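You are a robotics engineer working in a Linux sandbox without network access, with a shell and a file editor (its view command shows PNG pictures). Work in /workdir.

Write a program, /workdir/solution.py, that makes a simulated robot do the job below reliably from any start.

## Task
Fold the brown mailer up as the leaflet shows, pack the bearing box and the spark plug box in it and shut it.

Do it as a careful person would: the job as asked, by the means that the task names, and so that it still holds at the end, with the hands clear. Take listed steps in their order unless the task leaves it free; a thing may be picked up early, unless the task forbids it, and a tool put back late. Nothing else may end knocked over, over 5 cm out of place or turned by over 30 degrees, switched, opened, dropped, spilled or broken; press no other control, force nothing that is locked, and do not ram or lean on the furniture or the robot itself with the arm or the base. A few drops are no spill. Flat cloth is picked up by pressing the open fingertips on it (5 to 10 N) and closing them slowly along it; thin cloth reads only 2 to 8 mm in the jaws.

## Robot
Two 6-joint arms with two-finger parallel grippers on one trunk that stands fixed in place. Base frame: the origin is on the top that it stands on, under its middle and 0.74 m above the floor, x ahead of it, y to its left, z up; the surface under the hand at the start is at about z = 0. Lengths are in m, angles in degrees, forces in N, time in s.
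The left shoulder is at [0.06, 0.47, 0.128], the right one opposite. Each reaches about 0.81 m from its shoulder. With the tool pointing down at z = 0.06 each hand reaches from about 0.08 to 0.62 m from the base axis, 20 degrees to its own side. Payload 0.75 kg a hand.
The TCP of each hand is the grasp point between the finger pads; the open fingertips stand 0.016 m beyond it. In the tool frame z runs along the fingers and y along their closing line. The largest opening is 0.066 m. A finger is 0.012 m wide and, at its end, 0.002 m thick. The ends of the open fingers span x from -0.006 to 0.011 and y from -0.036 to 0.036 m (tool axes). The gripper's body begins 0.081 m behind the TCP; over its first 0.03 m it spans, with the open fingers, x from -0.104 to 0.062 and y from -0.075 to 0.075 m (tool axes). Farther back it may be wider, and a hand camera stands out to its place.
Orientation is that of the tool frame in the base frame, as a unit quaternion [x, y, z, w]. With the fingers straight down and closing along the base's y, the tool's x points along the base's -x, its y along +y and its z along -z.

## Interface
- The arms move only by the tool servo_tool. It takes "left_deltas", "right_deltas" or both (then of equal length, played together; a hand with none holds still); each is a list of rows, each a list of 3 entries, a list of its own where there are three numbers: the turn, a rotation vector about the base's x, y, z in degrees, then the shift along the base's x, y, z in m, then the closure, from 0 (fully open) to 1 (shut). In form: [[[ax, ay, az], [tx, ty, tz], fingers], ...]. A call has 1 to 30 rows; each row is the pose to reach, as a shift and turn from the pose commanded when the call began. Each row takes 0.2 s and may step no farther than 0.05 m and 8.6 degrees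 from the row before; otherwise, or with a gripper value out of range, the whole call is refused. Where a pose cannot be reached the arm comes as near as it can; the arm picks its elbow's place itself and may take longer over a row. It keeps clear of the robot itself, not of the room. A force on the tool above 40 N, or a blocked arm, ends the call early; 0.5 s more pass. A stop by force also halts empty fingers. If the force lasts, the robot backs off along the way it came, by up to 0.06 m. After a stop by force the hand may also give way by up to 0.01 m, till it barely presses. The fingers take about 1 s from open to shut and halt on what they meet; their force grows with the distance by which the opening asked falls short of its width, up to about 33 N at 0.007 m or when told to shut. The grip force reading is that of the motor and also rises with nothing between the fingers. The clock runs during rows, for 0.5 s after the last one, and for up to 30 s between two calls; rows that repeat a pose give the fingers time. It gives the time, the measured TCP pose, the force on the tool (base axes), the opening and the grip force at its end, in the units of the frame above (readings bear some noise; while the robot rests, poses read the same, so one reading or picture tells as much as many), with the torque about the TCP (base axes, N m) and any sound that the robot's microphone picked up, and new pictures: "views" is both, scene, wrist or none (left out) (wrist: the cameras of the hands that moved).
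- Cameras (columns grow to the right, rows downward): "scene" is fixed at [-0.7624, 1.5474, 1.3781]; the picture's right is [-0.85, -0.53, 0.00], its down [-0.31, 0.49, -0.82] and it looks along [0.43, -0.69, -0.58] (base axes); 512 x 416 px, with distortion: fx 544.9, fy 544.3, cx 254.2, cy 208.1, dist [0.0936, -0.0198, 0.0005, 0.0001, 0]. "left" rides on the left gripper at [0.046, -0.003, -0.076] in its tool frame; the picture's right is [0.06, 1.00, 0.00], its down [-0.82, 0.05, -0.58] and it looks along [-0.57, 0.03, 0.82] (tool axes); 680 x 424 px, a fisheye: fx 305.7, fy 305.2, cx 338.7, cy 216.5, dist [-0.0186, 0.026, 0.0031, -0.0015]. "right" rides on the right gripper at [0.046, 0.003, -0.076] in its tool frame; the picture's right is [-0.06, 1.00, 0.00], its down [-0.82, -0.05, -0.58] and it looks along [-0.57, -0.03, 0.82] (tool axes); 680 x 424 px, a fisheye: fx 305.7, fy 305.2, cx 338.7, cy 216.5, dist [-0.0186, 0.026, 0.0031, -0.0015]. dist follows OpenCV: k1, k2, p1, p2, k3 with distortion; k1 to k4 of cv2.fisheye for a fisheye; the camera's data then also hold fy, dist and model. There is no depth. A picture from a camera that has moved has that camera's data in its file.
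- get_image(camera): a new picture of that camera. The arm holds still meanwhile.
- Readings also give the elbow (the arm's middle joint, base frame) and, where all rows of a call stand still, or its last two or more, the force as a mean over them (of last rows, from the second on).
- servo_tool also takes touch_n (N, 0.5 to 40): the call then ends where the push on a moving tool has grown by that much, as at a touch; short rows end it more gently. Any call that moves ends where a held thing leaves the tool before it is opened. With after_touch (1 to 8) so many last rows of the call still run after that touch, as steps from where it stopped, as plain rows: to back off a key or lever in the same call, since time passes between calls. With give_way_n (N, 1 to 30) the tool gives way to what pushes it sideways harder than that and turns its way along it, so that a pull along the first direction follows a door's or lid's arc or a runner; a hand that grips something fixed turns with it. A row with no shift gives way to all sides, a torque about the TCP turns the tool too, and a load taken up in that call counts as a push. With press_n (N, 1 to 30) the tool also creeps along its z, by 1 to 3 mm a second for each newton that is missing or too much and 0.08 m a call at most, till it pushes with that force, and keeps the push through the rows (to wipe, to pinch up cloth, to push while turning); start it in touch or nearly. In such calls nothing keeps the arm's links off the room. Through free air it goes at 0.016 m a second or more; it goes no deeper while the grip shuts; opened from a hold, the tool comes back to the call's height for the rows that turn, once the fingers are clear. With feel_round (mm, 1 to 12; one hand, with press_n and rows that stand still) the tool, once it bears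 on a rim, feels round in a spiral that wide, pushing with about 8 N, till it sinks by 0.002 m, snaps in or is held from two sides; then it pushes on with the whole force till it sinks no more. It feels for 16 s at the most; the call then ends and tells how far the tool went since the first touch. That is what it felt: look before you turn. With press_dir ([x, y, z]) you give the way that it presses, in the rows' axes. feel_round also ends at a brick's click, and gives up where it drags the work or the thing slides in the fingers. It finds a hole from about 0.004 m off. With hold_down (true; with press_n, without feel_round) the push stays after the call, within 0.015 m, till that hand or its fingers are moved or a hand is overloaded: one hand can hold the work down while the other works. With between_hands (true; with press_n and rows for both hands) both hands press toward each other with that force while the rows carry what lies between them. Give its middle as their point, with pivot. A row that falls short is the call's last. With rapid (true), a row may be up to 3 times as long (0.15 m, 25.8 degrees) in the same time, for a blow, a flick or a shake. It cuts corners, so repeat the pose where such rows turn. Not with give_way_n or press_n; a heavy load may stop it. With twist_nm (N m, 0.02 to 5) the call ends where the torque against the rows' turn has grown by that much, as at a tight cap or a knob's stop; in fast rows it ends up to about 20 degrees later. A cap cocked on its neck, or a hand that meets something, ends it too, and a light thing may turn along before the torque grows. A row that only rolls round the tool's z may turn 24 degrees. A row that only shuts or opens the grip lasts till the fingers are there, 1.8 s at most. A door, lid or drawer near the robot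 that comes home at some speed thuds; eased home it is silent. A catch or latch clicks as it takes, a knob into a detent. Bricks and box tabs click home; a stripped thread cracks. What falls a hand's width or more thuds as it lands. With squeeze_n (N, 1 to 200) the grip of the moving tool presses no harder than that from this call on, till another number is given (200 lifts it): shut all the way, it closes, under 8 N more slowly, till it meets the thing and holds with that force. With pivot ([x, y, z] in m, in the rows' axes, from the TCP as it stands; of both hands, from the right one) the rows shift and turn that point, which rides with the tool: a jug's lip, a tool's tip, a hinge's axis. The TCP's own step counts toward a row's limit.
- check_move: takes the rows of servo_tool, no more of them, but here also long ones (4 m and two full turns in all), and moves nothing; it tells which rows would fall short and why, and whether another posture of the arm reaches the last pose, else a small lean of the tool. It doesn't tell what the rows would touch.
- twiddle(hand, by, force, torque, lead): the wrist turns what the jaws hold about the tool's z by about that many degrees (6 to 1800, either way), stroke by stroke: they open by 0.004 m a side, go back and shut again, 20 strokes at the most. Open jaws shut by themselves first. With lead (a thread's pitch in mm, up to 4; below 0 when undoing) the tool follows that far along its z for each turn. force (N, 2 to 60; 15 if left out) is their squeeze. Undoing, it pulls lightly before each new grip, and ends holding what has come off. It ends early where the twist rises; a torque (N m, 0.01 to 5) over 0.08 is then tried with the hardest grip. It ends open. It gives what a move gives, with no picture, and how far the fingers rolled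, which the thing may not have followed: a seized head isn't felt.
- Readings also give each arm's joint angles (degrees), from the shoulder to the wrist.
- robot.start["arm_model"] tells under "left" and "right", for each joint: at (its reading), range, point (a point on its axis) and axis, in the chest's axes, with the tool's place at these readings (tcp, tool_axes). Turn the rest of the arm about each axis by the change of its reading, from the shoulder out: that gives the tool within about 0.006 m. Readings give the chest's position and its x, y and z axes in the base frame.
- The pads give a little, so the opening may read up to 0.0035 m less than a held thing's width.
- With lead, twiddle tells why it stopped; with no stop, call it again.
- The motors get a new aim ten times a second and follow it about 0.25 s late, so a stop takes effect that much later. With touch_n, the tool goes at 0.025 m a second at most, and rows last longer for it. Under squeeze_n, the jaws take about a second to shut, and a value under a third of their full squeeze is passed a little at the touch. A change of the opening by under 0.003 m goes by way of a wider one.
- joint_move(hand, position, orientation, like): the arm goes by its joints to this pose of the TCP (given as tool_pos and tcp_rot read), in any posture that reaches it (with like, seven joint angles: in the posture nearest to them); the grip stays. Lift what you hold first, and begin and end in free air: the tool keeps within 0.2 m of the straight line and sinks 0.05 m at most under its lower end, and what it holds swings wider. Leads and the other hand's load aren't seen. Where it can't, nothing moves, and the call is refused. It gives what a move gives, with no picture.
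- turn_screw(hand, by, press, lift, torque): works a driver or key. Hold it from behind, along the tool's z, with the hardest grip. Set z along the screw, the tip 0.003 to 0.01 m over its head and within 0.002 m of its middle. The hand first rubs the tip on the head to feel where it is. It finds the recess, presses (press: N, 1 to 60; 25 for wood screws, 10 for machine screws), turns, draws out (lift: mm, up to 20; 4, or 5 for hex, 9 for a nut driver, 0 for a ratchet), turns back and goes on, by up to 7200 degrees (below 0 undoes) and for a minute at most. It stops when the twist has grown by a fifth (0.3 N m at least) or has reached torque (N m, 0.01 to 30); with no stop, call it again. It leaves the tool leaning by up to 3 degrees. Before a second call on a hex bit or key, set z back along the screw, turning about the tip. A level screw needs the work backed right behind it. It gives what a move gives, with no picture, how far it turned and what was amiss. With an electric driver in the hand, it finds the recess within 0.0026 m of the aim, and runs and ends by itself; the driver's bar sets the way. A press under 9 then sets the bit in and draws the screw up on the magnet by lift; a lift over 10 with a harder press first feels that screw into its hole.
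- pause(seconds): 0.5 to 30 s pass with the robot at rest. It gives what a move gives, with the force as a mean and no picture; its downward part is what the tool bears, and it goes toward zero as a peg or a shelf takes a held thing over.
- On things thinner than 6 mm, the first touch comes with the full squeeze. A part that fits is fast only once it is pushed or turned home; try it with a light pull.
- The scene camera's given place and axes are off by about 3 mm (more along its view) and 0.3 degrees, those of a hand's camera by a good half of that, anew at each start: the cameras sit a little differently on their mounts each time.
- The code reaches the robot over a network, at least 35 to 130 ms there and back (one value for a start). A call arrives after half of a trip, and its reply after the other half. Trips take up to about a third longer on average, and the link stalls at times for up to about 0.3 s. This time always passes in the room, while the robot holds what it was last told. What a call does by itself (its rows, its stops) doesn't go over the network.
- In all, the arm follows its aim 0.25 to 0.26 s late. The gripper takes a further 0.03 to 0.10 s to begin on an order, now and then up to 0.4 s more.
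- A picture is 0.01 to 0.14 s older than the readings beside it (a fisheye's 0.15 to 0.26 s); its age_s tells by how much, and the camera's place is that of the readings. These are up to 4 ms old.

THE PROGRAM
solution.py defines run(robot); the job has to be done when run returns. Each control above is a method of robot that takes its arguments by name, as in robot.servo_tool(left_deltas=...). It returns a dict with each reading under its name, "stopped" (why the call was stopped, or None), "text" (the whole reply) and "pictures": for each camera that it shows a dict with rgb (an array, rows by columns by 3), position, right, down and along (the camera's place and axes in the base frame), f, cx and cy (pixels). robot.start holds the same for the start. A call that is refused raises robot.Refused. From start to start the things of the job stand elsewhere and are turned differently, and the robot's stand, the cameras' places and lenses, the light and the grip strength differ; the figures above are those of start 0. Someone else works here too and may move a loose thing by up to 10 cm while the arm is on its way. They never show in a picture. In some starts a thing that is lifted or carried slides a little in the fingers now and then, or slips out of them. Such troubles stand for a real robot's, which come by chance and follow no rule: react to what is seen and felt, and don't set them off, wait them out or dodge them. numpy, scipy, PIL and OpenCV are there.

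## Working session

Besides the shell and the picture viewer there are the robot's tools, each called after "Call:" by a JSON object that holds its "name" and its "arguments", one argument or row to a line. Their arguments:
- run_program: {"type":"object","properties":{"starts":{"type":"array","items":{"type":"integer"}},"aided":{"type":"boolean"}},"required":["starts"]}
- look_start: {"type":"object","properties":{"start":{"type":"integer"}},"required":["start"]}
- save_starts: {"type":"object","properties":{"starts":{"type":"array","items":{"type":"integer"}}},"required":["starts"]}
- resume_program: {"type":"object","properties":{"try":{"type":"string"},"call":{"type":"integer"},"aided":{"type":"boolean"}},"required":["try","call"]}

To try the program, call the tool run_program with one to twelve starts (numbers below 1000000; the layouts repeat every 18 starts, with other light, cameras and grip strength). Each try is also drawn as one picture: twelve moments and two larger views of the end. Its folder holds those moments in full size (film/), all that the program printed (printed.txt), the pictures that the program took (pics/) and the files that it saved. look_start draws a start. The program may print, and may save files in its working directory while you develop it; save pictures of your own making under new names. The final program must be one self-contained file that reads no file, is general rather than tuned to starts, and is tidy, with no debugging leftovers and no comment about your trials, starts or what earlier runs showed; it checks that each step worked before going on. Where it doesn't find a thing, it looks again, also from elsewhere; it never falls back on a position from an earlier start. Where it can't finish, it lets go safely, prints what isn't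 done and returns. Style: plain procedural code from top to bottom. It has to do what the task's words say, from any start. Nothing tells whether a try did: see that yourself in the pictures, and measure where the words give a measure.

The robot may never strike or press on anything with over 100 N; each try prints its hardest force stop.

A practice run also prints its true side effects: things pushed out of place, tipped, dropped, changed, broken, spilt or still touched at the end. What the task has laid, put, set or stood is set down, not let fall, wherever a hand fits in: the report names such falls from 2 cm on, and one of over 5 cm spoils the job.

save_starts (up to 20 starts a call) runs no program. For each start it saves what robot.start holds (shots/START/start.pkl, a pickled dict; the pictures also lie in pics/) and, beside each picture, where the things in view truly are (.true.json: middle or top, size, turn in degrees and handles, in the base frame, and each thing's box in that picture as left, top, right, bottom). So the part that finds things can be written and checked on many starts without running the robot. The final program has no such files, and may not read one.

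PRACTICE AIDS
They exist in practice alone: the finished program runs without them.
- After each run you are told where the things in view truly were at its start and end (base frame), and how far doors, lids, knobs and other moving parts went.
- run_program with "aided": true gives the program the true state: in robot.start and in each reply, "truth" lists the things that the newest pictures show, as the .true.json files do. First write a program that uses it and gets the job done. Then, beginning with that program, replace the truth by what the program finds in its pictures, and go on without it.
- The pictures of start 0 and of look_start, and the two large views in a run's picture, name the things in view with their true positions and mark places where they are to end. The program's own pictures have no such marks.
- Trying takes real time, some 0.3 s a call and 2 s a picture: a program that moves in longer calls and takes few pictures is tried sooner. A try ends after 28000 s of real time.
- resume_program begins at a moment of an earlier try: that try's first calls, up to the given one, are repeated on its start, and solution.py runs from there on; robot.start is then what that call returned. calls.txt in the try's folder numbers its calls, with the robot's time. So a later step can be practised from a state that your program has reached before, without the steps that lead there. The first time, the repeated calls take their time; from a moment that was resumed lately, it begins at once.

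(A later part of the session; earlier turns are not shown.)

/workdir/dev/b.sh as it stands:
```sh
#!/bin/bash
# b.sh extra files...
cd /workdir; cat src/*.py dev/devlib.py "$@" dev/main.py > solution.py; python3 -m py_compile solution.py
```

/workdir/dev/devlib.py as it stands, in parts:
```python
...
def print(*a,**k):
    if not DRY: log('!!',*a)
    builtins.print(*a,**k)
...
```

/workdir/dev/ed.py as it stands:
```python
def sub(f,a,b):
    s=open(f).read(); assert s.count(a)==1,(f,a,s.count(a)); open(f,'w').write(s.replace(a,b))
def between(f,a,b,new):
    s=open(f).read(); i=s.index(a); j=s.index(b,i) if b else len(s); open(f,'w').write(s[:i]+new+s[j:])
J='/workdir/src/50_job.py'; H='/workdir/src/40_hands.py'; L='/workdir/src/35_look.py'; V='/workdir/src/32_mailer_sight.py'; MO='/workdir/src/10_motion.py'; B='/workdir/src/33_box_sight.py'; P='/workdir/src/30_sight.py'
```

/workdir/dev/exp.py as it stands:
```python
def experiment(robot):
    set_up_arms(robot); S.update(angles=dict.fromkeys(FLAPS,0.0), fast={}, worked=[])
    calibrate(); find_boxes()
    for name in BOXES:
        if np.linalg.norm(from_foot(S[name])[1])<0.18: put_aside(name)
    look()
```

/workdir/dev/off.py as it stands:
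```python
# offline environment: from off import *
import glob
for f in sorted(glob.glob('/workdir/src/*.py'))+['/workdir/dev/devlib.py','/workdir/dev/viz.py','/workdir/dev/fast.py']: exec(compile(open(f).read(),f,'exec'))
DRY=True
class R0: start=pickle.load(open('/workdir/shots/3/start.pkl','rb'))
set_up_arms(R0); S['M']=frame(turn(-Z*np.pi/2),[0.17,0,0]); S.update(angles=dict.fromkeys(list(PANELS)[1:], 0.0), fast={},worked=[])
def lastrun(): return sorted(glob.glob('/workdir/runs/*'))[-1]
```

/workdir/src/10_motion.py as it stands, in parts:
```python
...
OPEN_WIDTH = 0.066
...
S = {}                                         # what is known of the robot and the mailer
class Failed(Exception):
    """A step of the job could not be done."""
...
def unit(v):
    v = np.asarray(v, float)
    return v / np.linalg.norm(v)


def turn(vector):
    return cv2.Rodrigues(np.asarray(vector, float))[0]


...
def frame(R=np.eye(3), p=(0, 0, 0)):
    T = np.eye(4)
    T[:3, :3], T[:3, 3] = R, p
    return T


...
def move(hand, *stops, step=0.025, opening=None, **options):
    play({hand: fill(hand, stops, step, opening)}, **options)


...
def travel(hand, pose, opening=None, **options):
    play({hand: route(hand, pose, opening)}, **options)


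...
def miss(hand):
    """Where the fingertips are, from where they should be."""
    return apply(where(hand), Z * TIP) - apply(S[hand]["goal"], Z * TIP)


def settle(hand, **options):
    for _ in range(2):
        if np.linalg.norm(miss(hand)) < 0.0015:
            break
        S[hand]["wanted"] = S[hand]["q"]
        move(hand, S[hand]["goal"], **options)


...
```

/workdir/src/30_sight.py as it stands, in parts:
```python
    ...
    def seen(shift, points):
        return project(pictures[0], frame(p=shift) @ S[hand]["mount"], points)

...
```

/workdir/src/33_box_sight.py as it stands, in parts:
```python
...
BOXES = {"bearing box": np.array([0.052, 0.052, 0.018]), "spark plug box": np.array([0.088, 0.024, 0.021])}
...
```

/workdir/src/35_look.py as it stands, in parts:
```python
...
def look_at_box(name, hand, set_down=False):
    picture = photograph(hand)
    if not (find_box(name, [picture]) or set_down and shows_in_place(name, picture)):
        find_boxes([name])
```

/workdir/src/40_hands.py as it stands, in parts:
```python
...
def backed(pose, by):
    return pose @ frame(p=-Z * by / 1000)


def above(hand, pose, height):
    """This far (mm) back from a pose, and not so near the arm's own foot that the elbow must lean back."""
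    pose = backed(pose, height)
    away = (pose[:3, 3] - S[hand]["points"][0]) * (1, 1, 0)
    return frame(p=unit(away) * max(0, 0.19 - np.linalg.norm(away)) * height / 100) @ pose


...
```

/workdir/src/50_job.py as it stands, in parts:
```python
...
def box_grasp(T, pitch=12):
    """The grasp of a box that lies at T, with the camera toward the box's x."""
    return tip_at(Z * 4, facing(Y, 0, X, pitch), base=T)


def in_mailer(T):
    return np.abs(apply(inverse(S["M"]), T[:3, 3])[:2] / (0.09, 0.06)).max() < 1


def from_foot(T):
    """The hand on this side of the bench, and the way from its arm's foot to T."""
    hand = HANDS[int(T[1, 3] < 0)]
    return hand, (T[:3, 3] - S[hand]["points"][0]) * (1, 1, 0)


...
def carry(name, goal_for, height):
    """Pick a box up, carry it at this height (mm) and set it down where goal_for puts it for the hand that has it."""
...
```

Call:
{"name": "run_program", "arguments": {
  "starts": [25,33],
  "aided": true
}}

```text
start 25: the program ran to its end; ended at 135 s after 61 calls; force stops 0; side effects: none; picture: runs/078_start25/film.png
truly, at the start (base frame, m): brown mailer middle [0.175, 0.055, 0.002], turned 107.0 degrees; bearing box middle [0.296, 0.347, 0.009], turned -43.0 degrees; brown mailer inside top [0.171, 0.053, 0.003], turned 107.0 degrees; spark plug box middle [0.167, -0.367, 0.011], turned 121.0 degrees; brown mailer left front ear middle [0.291, -0.03, 0.002], turned to -0.0 degrees (shut 90.0, open 0.0); brown mailer left wall top middle [0.222, -0.098, 0.002], turned to 0.0 degrees (shut 90.0, open 0.0); brown mailer left inner wall middle [0.232, -0.131, 0.002], turned to 0.0 degrees (shut 90.0, open 0.0); brown mailer left outer wall middle [0.211, -0.065, 0.002],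 turned to -0.0 degrees (shut 90.0, open 0.0); brown mailer front wall middle [0.259, 0.08, 0.002], turned to 0.0 degrees (shut 90.0, open 0.0); brown mailer right front ear middle [0.224, 0.19, 0.002], turned to -0.0 degrees (shut 90.0, open 0.0); brown mailer left back ear middle [0.126, -0.081, 0.002], turned to 0.0 degrees (shut 90.0, open 0.0); brown mailer right outer wall middle [0.138, 0.174, 0.002], turned to -0.0 degrees (shut 90.0, open 0.0); brown mailer right wall top middle [0.128, 0.207, 0.002], turned to 0.0 degrees (shut 90.0, open 0.0); brown mailer right inner wall middle [0.118, 0.24, 0.002], turned to 0.0 degrees (shut 90.0, open 0.0); brown mailer back wall middle [0.09, 0.029, 0.002], turned to -0.0 degrees (shut 90.0, open 0.0); brown mailer right back ear middle [0.058, 0.139, 0.002], turned to 0.0 degrees (shut 90.0, open 0.0)
truly, at the end (base frame, m): brown mailer middle [0.175, 0.055, 0.002], turned 107.0 degrees; bearing box middle [0.296, 0.347, 0.009], turned -43.0 degrees; brown mailer inside top [0.171, 0.053, 0.003], turned 107.0 degrees; spark plug box middle [0.187, -0.343, 0.011], turned 121.0 degrees; brown mailer left inner wall middle [0.232, -0.131, 0.002], turned to 0.0 degrees (shut 90.0, open 0.0); brown mailer right inner wall middle [0.118, 0.24, 0.002], turned to 0.0 degrees (shut 90.0, open 0.0); brown mailer right wall top middle [0.128, 0.207, 0.002], turned to 0.0 degrees (shut 90.0, open 0.0); brown mailer right front ear middle [0.224, 0.19, 0.002], turned to -0.0 degrees (shut 90.0, open 0.0); brown mailer right outer wall middle [0.138, 0.174, 0.002], turned to -0.0 degrees (shut 90.0, open 0.0); brown mailer left wall top middle [0.222, -0.098, 0.002], turned to 0.0 degrees (shut 90.0, open 0.0); brown mailer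 left back ear middle [0.126, -0.081, 0.002], turned to 0.0 degrees (shut 90.0, open 0.0); brown mailer left outer wall middle [0.211, -0.065, 0.002], turned to -0.0 degrees (shut 90.0, open 0.0); brown mailer right back ear middle [0.058, 0.139, 0.002], turned to 0.0 degrees (shut 90.0, open 0.0); brown mailer left lid wing middle [0.038, -0.097, 0.002], turned to 0.0 degrees (shut 90.0, open 0.0); brown mailer front wall middle [0.259, 0.08, 0.002], turned to 0.0 degrees (shut 90.0, open 0.0); brown mailer left front ear middle [0.291, -0.03, 0.002], turned to -0.0 degrees (shut 90.0, open 0.0)
truly, parts that move: brown mailer left front ear turns from 90 (shut) to 0 (open) degrees: -0 at the start, -0 to -0 on the way, -0 at the end; brown mailer left wall top turns from 90 (shut) to 0 (open) degrees: 0 at the start, 0 to 0 on the way, 0 at the end; brown mailer left inner wall turns from 90 (shut) to 0 (open) degrees: 0 at the start, 0 to 0 on the way, 0 at the end; brown mailer left outer wall turns from 90 (shut) to 0 (open) degrees: -0 at the start, -0 to -0 on the way, -0 at the end; brown mailer front wall turns from 90 (shut) to 0 (open) degrees: 0 at the start, 0 to 0 on the way, 0 at the end; brown mailer right front ear turns from 90 (shut) to 0 (open) degrees: -0 at the start, -0 to -0 on the way, -0 at the end; brown mailer left back ear turns from 90 (shut) to 0 (open) degrees: 0 at the start, 0 to 0 on the way, 0 at the end; brown mailer right outer wall turns from 90 (shut) to 0 (open) degrees: -0 at the start, -0 to -0 on the way, -0 at the end

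start 33: the program ran to its end; ended at 115 s after 65 calls; force stops 0; side effects: none; picture: runs/078_start33/film.png
truly, at the start (base frame, m): brown mailer middle [0.22, 0.018, 0.002], turned 106.0 degrees; bearing box middle [0.118, 0.352, 0.009], turned -128.0 degrees; brown mailer inside top [0.216, 0.017, 0.003], turned 106.0 degrees; spark plug box middle [0.094, -0.311, 0.011], turned -117.0 degrees; brown mailer left front ear middle [0.335, -0.068, 0.002], turned to -0.0 degrees (shut 90.0, open 0.0); brown mailer left outer wall middle [0.254, -0.102, 0.002], turned to -0.0 degrees (shut 90.0, open 0.0); brown mailer left wall top middle [0.264, -0.135, 0.002], turned to 0.0 degrees (shut 90.0, open 0.0); brown mailer left inner wall middle [0.273, -0.168, 0.002], turned to 0.0 degrees (shut 90.0, open 0.0); brown mailer front wall middle [0.304, 0.042, 0.002], turned to 0.0 degrees (shut 90.0, open 0.0); brown mailer right front ear middle [0.272, 0.153, 0.002], turned to -0.0 degrees (shut 90.0, open 0.0); brown mailer left back ear middle [0.168, -0.116, 0.002], turned to 0.0 degrees (shut 90.0, open 0.0); brown mailer right outer wall middle [0.186, 0.139, 0.002], turned to -0.0 degrees (shut 90.0, open 0.0); brown mailer right wall top middle [0.176, 0.172, 0.002], turned to 0.0 degrees (shut 90.0, open 0.0); brown mailer right inner wall middle [0.167, 0.205, 0.002], turned to 0.0 degrees (shut 90.0, open 0.0); brown mailer back wall middle [0.135, -0.006, 0.002], turned to -0.0 degrees (shut 90.0, open 0.0); brown mailer right back ear middle [0.105, 0.105, 0.002], turned to 0.0 degrees (shut 90.0, open 0.0)
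truly, at the end (base frame, m): brown mailer middle [0.22, 0.018, 0.002], turned 106.0 degrees; bearing box middle [0.202, 0.346, 0.009], turned -90.0 degrees; brown mailer inside top [0.216, 0.017, 0.003], turned 106.0 degrees; spark plug box middle [0.203, -0.346, 0.011], turned -180.0 degrees; brown mailer right wall top middle [0.176, 0.172, 0.002], turned to 0.0 degrees (shut 90.0, open 0.0); brown mailer right inner wall middle [0.167, 0.205, 0.002], turned to 0.0 degrees (shut 90.0, open 0.0); brown mailer right outer wall middle [0.186, 0.139, 0.002], turned to -0.0 degrees (shut 90.0, open 0.0); brown mailer left back ear middle [0.168, -0.116, 0.002], turned to 0.0 degrees (shut 90.0, open 0.0); brown mailer right back ear middle [0.105, 0.105, 0.002], turned to 0.0 degrees (shut 90.0, open 0.0); brown mailer left lid wing middle [0.081, -0.131, 0.002], turned to 0.0 degrees (shut 90.0, open 0.0); brown mailer right front ear middle [0.272, 0.153, 0.002], turned to -0.0 degrees (shut 90.0, open 0.0); brown mailer left wall top middle [0.264, -0.135, 0.002], turned to 0.0 degrees (shut 90.0, open 0.0); brown mailer left inner wall middle [0.273, -0.168, 0.002], turned to 0.0 degrees (shut 90.0, open 0.0); brown mailer left outer wall middle [0.254, -0.102, 0.002], turned to -0.0 degrees (shut 90.0, open 0.0); brown mailer right lid wing middle [0.023, 0.072, 0.002], turned to 0.0 degrees (shut 90.0, open 0.0); brown mailer back wall middle [0.135, -0.006, 0.002], turned to -0.0 degrees (shut 90.0, open 0.0)
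truly, parts that move: brown mailer left front ear turns from 90 (shut) to 0 (open) degrees: -0 at the start, -0 to -0 on the way, -0 at the end; brown mailer left outer wall turns from 90 (shut) to 0 (open) degrees: -0 at the start, -0 to -0 on the way, -0 at the end; brown mailer left wall top turns from 90 (shut) to 0 (open) degrees: 0 at the start, 0 to 0 on the way, 0 at the end; brown mailer left inner wall turns from 90 (shut) to 0 (open) degrees: 0 at the start, 0 to 0 on the way, 0 at the end; brown mailer front wall turns from 90 (shut) to 0 (open) degrees: 0 at the start, 0 to 0 on the way, 0 at the end; brown mailer right front ear turns from 90 (shut) to 0 (open) degrees: -0 at the start, -0 to -0 on the way, -0 at the end; brown mailer left back ear turns from 90 (shut) to 0 (open) degrees: 0 at the start, 0 to 0 on the way, 0 at the end; brown mailer right outer wall turns from 90 (shut) to 0 (open) degrees: -0 at the start, -0 to -0 on the way, -0 at the end
```

```bash
cd /workdir; for d in $(ls -dt runs/* | head -2); do echo $d; cat $d/log.txt | cut -c1-200; done
```

```text
runs/078_start25
    find_boxes bb 18 (302,342,137) e(6,-5,0) [0.97, 0.97, 0.0, 0.0]
    find_boxes spb 22 (168,-369,121) e(1,-2,0) [0.97, 0.97]
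    look_at_box spb 24 (167,-371,121) e(-0,-4,-0) [0.98, 0.98]
    look_at_box spb 32 (167,-370,121) e(1,-5,-0) [0.97, 0.98]
    look_at_box spb 40 (169,-367,121) e(-0,-5,-0) [0.96, 0.97]
    look_at_box spb 47 (172,-363,121) e(0,-5,-0) [0.97, 0.98]
    look_at_box spb 54 (173,-363,121) e(0,-6,-0) [0.96, 0.97]
    look_at_box spb 61 (188,-347,120) e(1,-4,-1) [0.88, 0.94]
Traceback (most recent call last):
  File "solution.py", line 1793, in run
    try: globals().get('experiment',_run)(robot)
  File "solution.py", line 1778, in experiment
    if np.linalg.norm(from_foot(S[name])[1])<0.18: put_aside(name)
  File "solution.py", line 1519, in put_aside
    carry(name, lambda hand: frame(turn(Z * np.pi), (0.21, -0.345 * SIDE[hand], 0)), 16)
  File "solution.py", line 1497, in carry
    hand = pick_up(name)
  File "solution.py", line 1483, in pick_up
    raise Failed(f"the {name} does not lie still in a place where it can be grasped")
<run_path>.Failed: the spark plug box does not lie still in a place where it can be grasped

END 61 real 107 cpu 4
runs/078_start33
    find_boxes bb 18 (126,352,52) e(8,0,-0) [0.95, 0.95, 0.0, 0.0]
    find_boxes spb 18 (99,-310,63) e(5,1,-0) [0.89, 0.9]
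    look_at_box bb 20 (126,352,52) e(8,0,0) [0.95, 0.95]
    look_at_box bb 27 (144,317,54) e(7,0,-0) [0.96, 0.96]
    look_at_box bb 29 (144,318,53) e(7,1,-1) [0.95, 0.96]
    look_at_box bb 40 (209,346,-0) e(7,-0,-0) [0.95, 0.95]
    look_at_box spb 42 (99,-310,63) e(5,1,-0) [0.92, 0.92]
    look_at_box spb 49 (105,-287,63) e(5,0,-1) [0.93, 0.93]
    look_at_box spb 51 (105,-287,63) e(5,0,-1) [0.93, 0.93]
    look_at_box spb 62 (208,-345,1) e(5,1,1) [0.93, 0.93]
  experiment n=65 t=115 (227,19,106) e(-2,-7,-0.3) [2% 318/321] 
END 65 real 103 cpu 4
```

```bash
cd /workdir/dev; python3 - <<'E'
from ed import *
between(J,'def draw_out(name):','def carry(name','''def close_on(name, hand, pose, opening):
    move(hand, backed(pose, 28), step=0.015, opening=opening)
    settle(hand)
    move(hand, pose, step=0.005, touch_n=25)
    if miss(hand)[2] > 0.008:
        raise Failed(f"the fingers came down on the {name}")
    move(hand, pose, opening=BOXES[name][1] - 0.008, rest=5)


def draw_out(name, T):
    """Beside its arm's foot a hand only fits leaning far back and nearly facing it. Draw a box away from there."""
    hand, away = from_foot(T)
    askew = np.arctan2(away @ T[:3, 1], -away @ T[:3, 0])
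    pose = box_grasp(T @ frame(turn(Z * (np.clip(askew, -0.7, 0.7) - askew))), 36)
    shift = frame(p=unit(away) * 0.195 - away)
    travel(hand, backed(pose, 80))
    close_on(name, hand, pose, OPEN_WIDTH)
    move(hand, shift @ pose, step=0.006)
    move(hand, shift @ pose, opening=OPEN_WIDTH, rest=4)
    move(hand, backed(shift @ pose, 70), step=0.012)
    S[name] = shift @ T


def pick_up(name):
    """Grasp a box where it is seen from close by, and give the hand that has it."""
    length, width, _ = BOXES[name]
    for _ in range(8):
        seen, (hand, away) = S[name], from_foot(S[name])
        camera = S["M"][:3, 1] if in_mailer(seen) else -away
        turns = np.radians(np.arange(0, 360, 90 if length == width else 180))
        T = max((seen @ frame(turn(Z * angle)) for angle in turns), key=lambda T: T[:3, 0] @ camera)
        travel(hand, above(hand, box_grasp(T), 100), OPEN_WIDTH, rest=1)
        look_at_box(name, hand)
        if np.linalg.norm(S[name][:3, 3] - seen[:3, 3]) > 0.0025 or abs(S[name][:3, 0] @ seen[:3, 1]) > 0.05:
            continue
        if np.linalg.norm(away) < 0.173:
            draw_out(name, T)
            continue
        close_on(name, hand, box_grasp(T), min(width + 0.02, OPEN_WIDTH))
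        if abs(S[hand]["opening"] - width + 0.001) < 0.004:
            return hand
        break
    raise Failed(f"the {name} is not between the fingers")


''')
E
python3 - <<'E'
import numpy as np
# sign check: box x turned by +0.5 from the direction to the foot
away=np.array([-1.,0,0]); a=0.5; x=np.array([np.cos(a),np.sin(a),0]); y=np.array([-np.sin(a),np.cos(a),0]); print(np.arctan2(away@y,-away@x))
E
for l in 6 7 15 11; do OMP_NUM_THREADS=1 python3 dry.py $l | grep -v "carry 4" | tail -4; done; ./b.sh dev/aided.py dev/exp.py
```

```text
0.5
l withdraw 153 withdraw  lim2=4 [ 51 -25 117  11  94  58]
move the spark plug box aside: the spark plug box is not between the fingers
move the spark plug box aside: the spark plug box is not between the fingers
move the spark plug box aside: the spark plug box is not between the fingers
pack the bearing box: the bearing box is not between the fingers
pack the bearing box: the bearing box is not between the fingers
pack the bearing box: the bearing box is not between the fingers
pack the bearing box: the bearing box is not between the fingers
l withdraw 153 withdraw  lim2=4 [ 51 -25 117  11  94  58]
move the spark plug box aside: the spark plug box is not between the fingers
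move the spark plug box aside: the spark plug box is not between the fingers
move the spark plug box aside: the spark plug box is not between the fingers
move the bearing box aside: the bearing box is not between the fingers
move the bearing box aside: the bearing box is not between the fingers
move the bearing box aside: the bearing box is not between the fingers
move the bearing box aside: the bearing box is not between the fingersTraceback (most recent call last):
  File "/workdir/dev/dry.py", line 49, in <module>
    do_job()
    ~~~~~~^^
  File "/workdir/src/50_job.py", line 635, in do_job
    carry_out(f"move the {name} aside", lambda: out_of_the_way(name), put_aside, name)
    ~~~~~~~~~^^^^^^^^^^^^^^^^^^^^^^^^^^^^^^^^^^^^^^^^^^^^^^^^^^^^^^^^^^^^^^^^^^^^^^^^^
  File "/workdir/src/50_job.py", line 620, in carry_out
    raise Failed(what)
off.Failed: move the spark plug box aside
Traceback (most recent call last):
  File "/workdir/dev/dry.py", line 49, in <module>
    do_job()
    ~~~~~~^^
  File "/workdir/src/50_job.py", line 647, in do_job
    carry_out(f"pack the {name}", lambda: packed(name), pack, name)
    ~~~~~~~~~^^^^^^^^^^^^^^^^^^^^^^^^^^^^^^^^^^^^^^^^^^^^^^^^^^^^^^
  File "/workdir/src/50_job.py", line 620, in carry_out
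    raise Failed(what)
off.Failed: pack the bearing box
Traceback (most recent call last):
  File "/workdir/dev/dry.py", line 49, in <module>
    do_job()
    ~~~~~~^^
  File "/workdir/src/50_job.py", line 635, in do_job
    carry_out(f"move the {name} aside", lambda: out_of_the_way(name), put_aside, name)
    ~~~~~~~~~^^^^^^^^^^^^^^^^^^^^^^^^^^^^^^^^^^^^^^^^^^^^^^^^^^^^^^^^^^^^^^^^^^^^^^^^^
  File "/workdir/src/50_job.py", line 620, in carry_out
    raise Failed(what)
off.Failed: move the spark plug box aside
Traceback (most recent call last):
  File "/workdir/dev/dry.py", line 49, in <module>
    do_job()
    ~~~~~~^^
  File "/workdir/src/50_job.py", line 635, in do_job
    carry_out(f"move the {name} aside", lambda: out_of_the_way(name), put_aside, name)
    ~~~~~~~~~^^^^^^^^^^^^^^^^^^^^^^^^^^^^^^^^^^^^^^^^^^^^^^^^^^^^^^^^^^^^^^^^^^^^^^^^^
  File "/workdir/src/50_job.py", line 620, in carry_out
    raise Failed(what)
off.Failed: move the bearing box aside
```

```bash
cd /workdir && wc -l src/*.py && cat dev/b.sh && cat dev/dry.py && cat dev/exp.py
```

```text
  310 src/10_motion.py
   50 src/20_mailer.py
  102 src/30_sight.py
  277 src/32_mailer_sight.py
   72 src/33_box_sight.py
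   81 src/35_look.py
  157 src/40_hands.py
  663 src/50_job.py
 1712 total
#!/bin/bash
# b.sh extra files...
cd /workdir; cat src/*.py dev/devlib.py "$@" dev/main.py > solution.py; python3 -m py_compile solution.py
# dry run of dev/exp.py (or argv[1]): clearance along every path
from off import *
import off, inspect
G=off.__dict__
LIM=float(os.environ.get("LIM",8))
def rooms(T,o,B,TB=np.eye(4),slope=True,near=14):
    Gr=gripper(o); rel=inverse(TB)@T; out={}
    def weigh(d,p):
        r=np.hypot(TIP*1000-p[:,2],np.maximum(0,np.abs(p[:,1])-o*500)) if slope else np.full(len(p),99.)
        return np.where(r[:,None]<near,99,d*np.maximum(1,60/np.maximum(r,1))[:,None])
    a=weigh(B.sd(apply(rel,Gr.pts)),Gr.pts); p=apply(inverse(rel),B.pts); b=weigh(Gr.sd(p),p)
    for j,n in enumerate(B.names):
        i=a[:,j].argmin(); bb=b[B.own==j]; k=bb.min(0).argmin()
        out[n]=min((a[i,j],Gr.names[Gr.own[i]]),(bb[:,k].min(),Gr.names[k]))
    if slope:
        z=weigh(apply(T,Gr.pts)[:,2:3],Gr.pts)[:,0]; out['bench']=(z.min(),Gr.names[Gr.own[z.argmin()]])
    return out
def dplay(paths,**kw):
    st=[f for f in inspect.stack()[1:] if f.function not in('move','travel','take_pictures','look','go','hold_down','let_go','step_away','hold_wall','release_wall')]; caller=st[0]
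    free=any(f.function in('travel','take_pictures','slide_blank','carry') for f in inspect.stack()[1:3]) or os.environ.get('EVERY')
    for hand,path in paths.items():
        arm=S[hand]; q=arm['wanted']+arm['offset']; W={}; q5=99; lim=(99,0); op=arm['asked']; oh=other(hand)
        for k,(pose,f,op) in enumerate(path):
            q,bad=solve_joints(arm,pose,q,calm=0.015)
            if bad>0.004: print('UNREACH',hand,caller.function,caller.lineno,k,len(path),np.degrees(q).round()); raise SystemExit
            q5=min(q5,abs(np.degrees(q[4]))); l=np.degrees(np.minimum(q-arm['limits'][0],arm['limits'][1]-q)); lim=min(lim,(l.min(),l.argmin()+1))
            if (k%3 and k<len(path)-1) or (caller.function=='slide_blank' and (np.any(f) or np.any(arm['force']) or caller.lineno>53)): continue
            T=to_mm(pose); og=paths[oh][min(k,len(paths[oh])-1)][0] if oh in paths else S[oh]['goal']
            R=rooms(T,op,world(S['angles']),slope=caller.function in('slide_blank','carry') or bool(os.environ.get('EVERY'))) if free else {}
            d=min((v,n) for n,v in rooms(T,op,gripper(S[oh]['asked']),to_mm(og),False).items()); R['*'+d[1]]=d[0]
            pts=apply(inverse(S['M']),forward(arm,q)[1])*1000; fa=world(S['angles']).sd(np.linspace(pts[2],pts[4],12)).min(0)-30; R['~'+world(S['angles']).names[fa.argmin()]]=(fa.min(),'forearm')
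            for n,(d,p) in R.items():
                if d<W.get(n,(LIM,))[0]: W[n]=(d,p,round(100*(k+1)/len(path)))
        arm.update(goal=pose,force=f,wanted=q-arm['offset'],q=q-arm['offset'],asked=op,opening=op+0.007*(caller.function=='pick_up'))
        msg=' '.join(f'{p}/{short(n)}:{d:.0f}@{k}' for n,(d,p,k) in sorted(W.items(),key=lambda x:x[1])[:3])+(f' q5={q5:.0f}' if q5<15 else '')+(f' lim{lim[1]}={lim[0]:.0f}' if lim[0]<4 else '')
        if msg or os.environ.get('ALL'): print(hand[0],caller.function,caller.lineno,inspect.stack()[2].function,msg,np.degrees(q).round().astype(int))
    if caller.function=='press_tabs_home': S['clicks']=2
nop=lambda *a,**k:None
import cam
TR=cam.truth(int(sys.argv[1]) if len(sys.argv)>1 else 7)
def find_blank(p): S['M']=true_frame(TR['brown mailer']); return True
def find_box(n,p):
    if n not in S: S[n]=true_frame(TR[n])
    return True
def follow(p,m):
    S['angles'].update(m); return True
    if 'left lid wing' in m or 'lid' in m: pass
G.update(miss=lambda h:np.zeros(3),fit_mount=nop,place_camera=lambda p:True,play=dplay,wait=nop,settle=nop,photograph=lambda h:dict(camera=h),fit_offsets=lambda p:True,locate_blank=find_blank,find_box=find_box,follow_mailer=follow)
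do_job()
def experiment(robot):
    set_up_arms(robot); S.update(angles=dict.fromkeys(FLAPS,0.0), fast={}, worked=[])
    calibrate(); find_boxes()
    for name in BOXES:
        if np.linalg.norm(from_foot(S[name])[1])<0.18: put_aside(name)
    look()
```

```bash
cd /workdir && cat src/10_motion.py src/20_mailer.py
```

```text
import re
from functools import partial
from itertools import permutations

import numpy as np
import cv2
from scipy.optimize import minimize
from scipy.spatial.transform import Rotation

HANDS = ("left", "right")
JOINTS = [0, 1, 3, 4, 5, 6]                    # the third listed joint is rigid
FRICTION = np.radians([0.1, 0.7, 0.52, 0.2, 0.26, 0.2])      # half width of each joint's dead band
SOFTNESS = np.radians([0.37, 0.33, 0.23, 0.65, 0.65, 0.65])    # how far each joint gives for 1 N m
SAG = 0.35                                     # the share of its weight that an arm leaves to its joints' springs
OPEN_WIDTH = 0.066
TIP = 0.016                                    # fingertips beyond the TCP
X, Y, Z = np.eye(3)

S = {}                                         # what is known of the robot and the mailer


class Failed(Exception):
    """A step of the job could not be done."""


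# ---------------------------------------------------------------- geometry

def unit(v):
    v = np.asarray(v, float)
    return v / np.linalg.norm(v)


def turn(vector):
    return cv2.Rodrigues(np.asarray(vector, float))[0]


def turn_vector(R):
    return Rotation.from_matrix(R).as_rotvec()


def frame(R=np.eye(3), p=(0, 0, 0)):
    T = np.eye(4)
    T[:3, :3], T[:3, 3] = R, p
    return T


def inverse(T):
    return frame(T[:3, :3].T, -T[:3, :3].T @ T[:3, 3])


def apply(T, points):
    return np.asarray(points, float) @ T[:3, :3].T + T[:3, 3]


def hinge(axis, point, angle):
    R = turn(np.asarray(axis) * angle)
    return frame(R, point - R @ point)


def nudge(six):
    return frame(turn(six[:3]), six[3:])


def blend(A, B, t):
    """The pose part of the way from A to B, with the fingertips on a straight line."""
    R = turn(turn_vector(B[:3, :3] @ A[:3, :3].T) * t) @ A[:3, :3]
    tip = (1 - t) * apply(A, Z * TIP) + t * apply(B, Z * TIP)
    return frame(R, tip - R @ Z * TIP)


# ---------------------------------------------------------------- the arms

def forward(arm, q):
    """The tool's pose at joint angles q, and the joints' points and axes."""
    T, points, axes = np.eye(4), [], []
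    for axis, point, angle in zip(arm["axes"], arm["points"], q - arm["at"]):
        points.append(apply(T, point))
        axes.append(T[:3, :3] @ axis)
        T = T @ hinge(axis, point, angle)
    return T @ arm["tool"], np.array(points), np.array(axes)


def jacobian(T, points, axes):
    return np.vstack([np.cross(axes, T[:3, 3] - points).T, axes.T])


def weight_torques(T, points, axes):
    torques = np.zeros(6)
    for mass, place, count in ((0.8, 0.33 * points[1] + 0.67 * points[2], 2),
                               (0.75, 0.45 * points[2] + 0.55 * points[4], 3), (0.8, apply(T, -0.11 * Z), 6)):
        torques[:count] += (np.cross(axes, place - points) @ Z)[:count] * -9.81 * mass
    return torques


def solve_joints(arm, goal, q, calm=0.0):
    """Joint angles near q for the pose goal, and by how much (m) they miss it.
    With calm, the tool leans a little off rather than spin the forearm where the wrist is straight."""
    weight, begin = np.array([1, 1, 1, 0.1, 0.1, 0.1]), q
    stay = np.diag([0, 0, 0, calm, 0, 0]) ** 2
    tip = frame(p=Z * TIP)
    for _ in range(40):
        T, points, axes = forward(arm, q)
        T = T @ tip
        error = np.r_[(goal @ tip)[:3, 3] - T[:3, 3], turn_vector(goal[:3, :3] @ T[:3, :3].T)] * weight
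        J = jacobian(T, points, axes) * weight[:, None]
        step = np.linalg.solve(J.T @ J + stay + 1e-6 * np.eye(6), J.T @ error + stay @ (begin - q))
        if np.abs(step).max() < 2e-5:
            break
        q = np.clip(q + step * min(1, 0.3 / np.abs(step).max()), *arm["limits"])
    return q, max(np.linalg.norm(error[:3]), np.linalg.norm(error[3:]) / 4)


def read_pose(reply, hand):
    return frame(Rotation.from_quat(reply[hand + "_tcp_rot"]).as_matrix(), reply[hand + "_tool_pos"])


def camera_pose(picture):
    axes = np.column_stack([picture["right"], picture["down"], picture["along"]])
    return frame(Rotation.from_matrix(axes).as_matrix(), picture["position"])


def note_reading(reply):
    """Keep each arm's joint angles, and in free air the aim that they lag behind, which the force tells."""
    S["clicks"] = S.get("clicks", 0) + str(reply.get("heard")).count("click")
    S["reply"] = reply
    for hand in HANDS:
        arm = S[hand]
        q = np.radians(reply[hand + "_joint angles"])[JOINTS]
        arm["q"] = q = (q + solve_joints(arm, read_pose(reply, hand), q)[0]) / 2
        T, points, axes = forward(arm, q)
        torques = np.cross(axes, points[4] - points) @ reply[hand + "_contact_force"]
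        torques[3:] = axes[3:] @ reply[hand + "_wrist_torque"]
        if not arm["touching"] and (np.abs(SOFTNESS * torques)[1:3] < 1.6 * FRICTION[1:3]).all():
            arm["readings"] += 1
            seen = q - SOFTNESS * (torques + SAG * weight_torques(T, points, axes))
            arm["aim"] = arm["aim"] + (seen - arm["aim"]) / min(arm["readings"], 7)
        arm["opening"] = reply[hand + "_opening"]


def set_up_arms(robot):
    S["robot"] = robot
    chest = np.array(robot.start["chest position"])
    for hand in HANDS:
        model = robot.start["arm_model"][hand]
        tool = Rotation.from_matrix(np.array(model["tool_axes"]).T).as_matrix()
        limits = np.radians(model["range"])[JOINTS]
        limits[1, 0] = np.radians(-30)          # farther back the elbow may meet a wall
        picture = robot.start["pictures"][hand]
        S[hand] = dict(mount=inverse(read_pose(robot.start, hand)) @ camera_pose(picture),
                       at=np.radians(model["at"])[JOINTS], points=np.array(model["point"])[JOINTS] + chest,
                       axes=np.array([unit(model["axis"][j]) for j in JOINTS]),
                       tool=frame(tool, model["tcp"] + chest), limits=(limits[:, 0] + 0.02, limits[:, 1] - 0.02),
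                       offset=np.zeros(6), asked=OPEN_WIDTH, touching=False, readings=0, aim=np.radians(model["at"])[JOINTS])
    note_reading(robot.start)
    for hand in HANDS:
        start_afresh(hand)


def where(hand):
    """The tool's true pose: the read joint angles with their calibrated offsets."""
    arm = S[hand]
    return forward(arm, arm["q"] + arm["offset"])[0]


def start_afresh(hand):
    S[hand].update(goal=where(hand), force=np.zeros(3), wanted=S[hand]["q"], sprung=np.zeros(6))


def plan_rows(hand, path):
    """Joint aims that bring the fingertips along a path, each with the number of the point that it serves.
    The aims lead by the joints' dead bands and by as much as the joints give under the force."""
    arm = S[hand]
    q, sprung, lead, aims = arm["wanted"], arm["sprung"], np.zeros(6), []
    for pose, force, _ in path:
        before = q + sprung
        true_q, short = solve_joints(arm, pose, q + arm["offset"], calm=0.015)
        if short > 0.004:
            raise Failed(f"the {hand} hand cannot reach {pose[:3, 3].round(3)}")
        T, points, axes = forward(arm, true_q)
        sag = SOFTNESS * SAG * weight_torques(T, points, axes)
        q, sprung = true_q - arm["offset"], SOFTNESS * (np.cross(axes, apply(pose, Z * TIP) - points) @ force)
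        pace = np.clip((q + sprung - before) / 0.0012, -1, 1)
        lead += np.abs(pace) * (np.sign(pace) * FRICTION - lead)
        aims.append(q + sprung - sag + lead)
    rows = [(arm["aim"], 0)]
    for number, aim in enumerate(aims + [aims[-1], aims[-1] - lead]):
        step = inverse(forward(arm, rows[-1][0])[0]) @ forward(arm, aim)[0]
        count = int(max(np.linalg.norm(step[:3, 3]) / 0.046, np.linalg.norm(turn_vector(step[:3, :3])) / 0.142)) + 1
        rows += [(between, min(number, len(path) - 1)) for between in np.linspace(rows[-1][0], aim, count + 1)[1:]]
    return rows[1:], dict(goal=pose, force=force, wanted=q, sprung=sprung)


def deltas_for(hand, path, rows):
    """The rows of one call, as servo_tool takes them. The fingers are only told of changes that they follow directly."""
    arm, deltas = S[hand], []
    begin = forward(arm, arm["aim"])[0]
    for arm["aim"], number in rows:
        if abs(path[number][2] - arm["asked"]) > 0.0032 or number == len(path) - 1:
            arm["asked"] = path[number][2]
        T = forward(arm, arm["aim"])[0]
        deltas.append([np.degrees(turn_vector(T[:3, :3] @ begin[:3, :3].T)).tolist(), (T[:3, 3] - begin[:3, 3]).tolist(),
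                       float(np.clip(1 - arm["asked"] / OPEN_WIDTH, 0, 1))])
    return deltas


def take_up_again(moved):
    """A stop makes both arms slack. Start from where they are, and let a hand that held the work press again."""
    holds = {hand: (S[hand]["goal"], S[hand]["force"]) for hand in HANDS if hand not in moved and S[hand]["force"].any()}
    for hand in HANDS:
        S[hand].update(aim=S[hand]["q"], readings=0)
        start_afresh(hand)
    for hand, hold in holds.items():
        move(hand, hold)


def play(paths, carrying=False, rest=0, **options):
    """Play the path of each hand in paths, one row for each of its points.
    Card that slides out from between the fingers stops a call; unless a thing is carried, the path goes on."""
    plans = {hand: plan_rows(hand, path) for hand, path in paths.items()}
    count = max(len(rows) for rows, _ in plans.values()) + rest
    padded = {hand: rows + rows[-1:] * (count - len(rows)) for hand, (rows, _) in plans.items()}
    for part in np.array_split(np.arange(count), int(np.ceil(count / 30))):
        deltas = {hand + "_deltas": deltas_for(hand, paths[hand], [padded[hand][k] for k in part]) for hand in paths}
        for hand, path in paths.items():
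            S[hand]["touching"] = carrying or path[padded[hand][part[-1]][1]][1].any()
        try:
            reply = S["robot"].servo_tool(**deltas, **{"views": "none", **options})
        except S["robot"].Refused as refusal:
            take_up_again(paths)
            raise Failed(str(refusal))
        note_reading(reply)
        trouble = reply["stopped"] or next((f"{key}: {reply[key]}" for key in reply if "out of reach" in key), None)
        if trouble:
            take_up_again(paths)
            if "left the tool" not in trouble or carrying:
                raise Failed(trouble)
            row = min(part[0] + int(re.search(r"row (\d+)", trouble).group(1)), count - 1)
            remains = {hand: fill(hand, path[padded[hand][row][1]:], 0.025) for hand, path in paths.items()}
            return play(remains, rest=rest, **options)
    for hand, (_, end) in plans.items():
        S[hand].update(end)


def fill(hand, stops, step, opening=None):
    """A path through stops, spaced by about step (m) or a matching turn.
    A stop is a pose, with the force that the fingertips exert there and the opening if these are given."""
    last, path = (S[hand]["goal"], S[hand]["force"], S[hand]["asked"] if opening is None else opening), []
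    for stop in stops:
        stop = stop if isinstance(stop, tuple) else (stop, np.zeros(3))
        stop = (*stop, last[2])[:3]
        shift = np.linalg.norm(apply(stop[0], Z * TIP) - apply(last[0], Z * TIP))
        angle = np.degrees(np.linalg.norm(turn_vector(stop[0][:3, :3] @ last[0][:3, :3].T)))
        count = int(max(shift / step, angle / min(7.5, 2 + 300 * step), np.linalg.norm(stop[1] - last[1]) / 3) + 0.999) or 1
        path += [(blend(last[0], stop[0], t), last[1] * (1 - t) + stop[1] * t, last[2] * (1 - t) + stop[2] * t)
                 for t in np.arange(1, count + 1) / count]
        last = stop
    return path


def move(hand, *stops, step=0.025, opening=None, **options):
    play({hand: fill(hand, stops, step, opening)}, **options)


def posture(hand, pose):
    """The true joint angles for a pose with the elbow and the wrist bent the usual way."""
    arm = S[hand]
    bearing = (pose[:3, 3] - arm["points"][0])[:2]
    home = (arm["tool"][:3, 3] - arm["points"][0])[:2]
    swing = (np.arctan2(*bearing[::-1]) - np.arctan2(*home[::-1])) * arm["axes"][0][2] + arm["at"][0]
    found = [solve_joints(arm, pose, np.array([swing, 0.3, 1.9, 0, 0.8, roll])) for roll in (0, -2.1, 2.1)]
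    return min(found, key=lambda option: option[1] + 0.002 * (option[0][4] < 0) + 1e-4 * abs(option[0][3]))


def route(hand, pose, opening=None):
    """A path to a pose through free air, on which every joint turns evenly."""
    arm = S[hand]
    begin, (end, short) = arm["wanted"] + arm["offset"], posture(hand, pose)
    if short > 0.002:
        raise Failed(f"the {hand} hand cannot reach {pose[:3, 3].round(3)}")
    ways = np.linspace(begin, end, int(np.abs((end - begin) / (0.07, 0.07, 0.07, 0.09, 0.09, 0.11)).max()) + 2)
    return fill(hand, [forward(arm, q)[0] for q in ways[1:]], 0.04, opening)


def travel(hand, pose, opening=None, **options):
    play({hand: route(hand, pose, opening)}, **options)


def wait(seconds):
    note_reading(S["robot"].pause(seconds=seconds))


def miss(hand):
    """Where the fingertips are, from where they should be."""
    return apply(where(hand), Z * TIP) - apply(S[hand]["goal"], Z * TIP)


def settle(hand, **options):
    for _ in range(2):
        if np.linalg.norm(miss(hand)) < 0.0015:
            break
        S[hand]["wanted"] = S[hand]["q"]
        move(hand, S[hand]["goal"], **options)


def tool_pose(point, along, camera_side, grasp=(0, 0, TIP)):
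    """The tool pointing along, its camera toward camera_side, and its point grasp at point."""
    z = unit(along)
    x = unit(camera_side - z * np.dot(camera_side, z))
    R = np.column_stack([x, np.cross(z, x), z])
    return frame(R, point - R @ grasp)


# ---------------------------------------------------------------- the mailer's shape
# Mailer frame (mm): origin under the middle of the base, u (x) to its right, v (y) toward the lid.

CARD = 3.0
MIDDLE = np.array([0, 0.04, 0])                # of the flat blank, in m
SIDE = {"left": -1, "right": 1}


def mirrored(half):
    return half + [(-u, v) for u, v in half[::-1] if u]


def list_panels():
    """name: (parent, a point on the crease, the way out from the crease, outline when flat)."""
    panels = {
        "base": (None, (0, 0), (1, 0), mirrored([(93.3, -56.5), (93.3, 56.5)])),
        "front wall": ("base", (0, -56.5), (0, -1),
                       mirrored([(0, -109.5), (7, -112.5), (10, -119.5), (90, -119.5), (90, -56.5)])),
        "back wall": ("base", (0, 56.5), (0, 1), mirrored([(90, 56.5), (90, 119.6)])),
        "lid": ("back wall", (0, 119.6), (0, 1), mirrored([(82.1, 119.6), (82.1, 229.2)])),
        "tuck flap": ("lid", (0, 229.2), (0, 1),
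                      mirrored([(77.5, 229.2), (77.5, 266), (75, 276), (68, 283), (58, 285.8)]))}
    ear = [(90, 59.5), (142.5, 60), (142.5, 101), (115.5, 116), (90, 117.5)]
    wing = [(82.1, 121), (86, 121), (95, 124), (108, 133), (122, 149), (136.5, 171), (136.5, 203), (82.1, 222)]
    inner = [(163.2, 54), (224.5, 51), (224.5, 41), (227, 39), (227, 21), (224.5, 19)]
    for side, s in SIDE.items():
        for name, parent, crease, outline in (
                ("front ear", "front wall", 90, [(u, -v) for u, v in ear]),
                ("back ear", "back wall", 90, ear),
                ("lid wing", "lid", 82.1, wing),
                ("outer wall", "base", 93.3, [(93.3, -58), (156.3, -58), (156.3, 58), (93.3, 58)]),
                ("wall top", side + " outer wall", 156.3, [(156.3, -55), (163.2, -54), (163.2, 54), (156.3, 55)]),
                ("inner wall", side + " wall top", 163.2, [(u, -v) for u, v in inner] + inner[::-1])):
            panels[side + " " + name] = (parent, (s * crease, 0), (s, 0), [(s * u, v) for u, v in outline][::s])
    return panels


PANELS = list_panels()


def panel_frames(angles):
    """For each panel, the move (mm) from its place in the flat blank to its place at these angles (degrees)."""
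    frames = {}
    for name, (parent, point, out, _) in PANELS.items():
        axis = np.array([out[1], -out[0], 0.0])
        bend = hinge(axis, np.array([*point, CARD / 2]), np.radians(angles.get(name, 0)))
        frames[name] = frames[parent] @ bend if parent else np.eye(4)
    return frames
```

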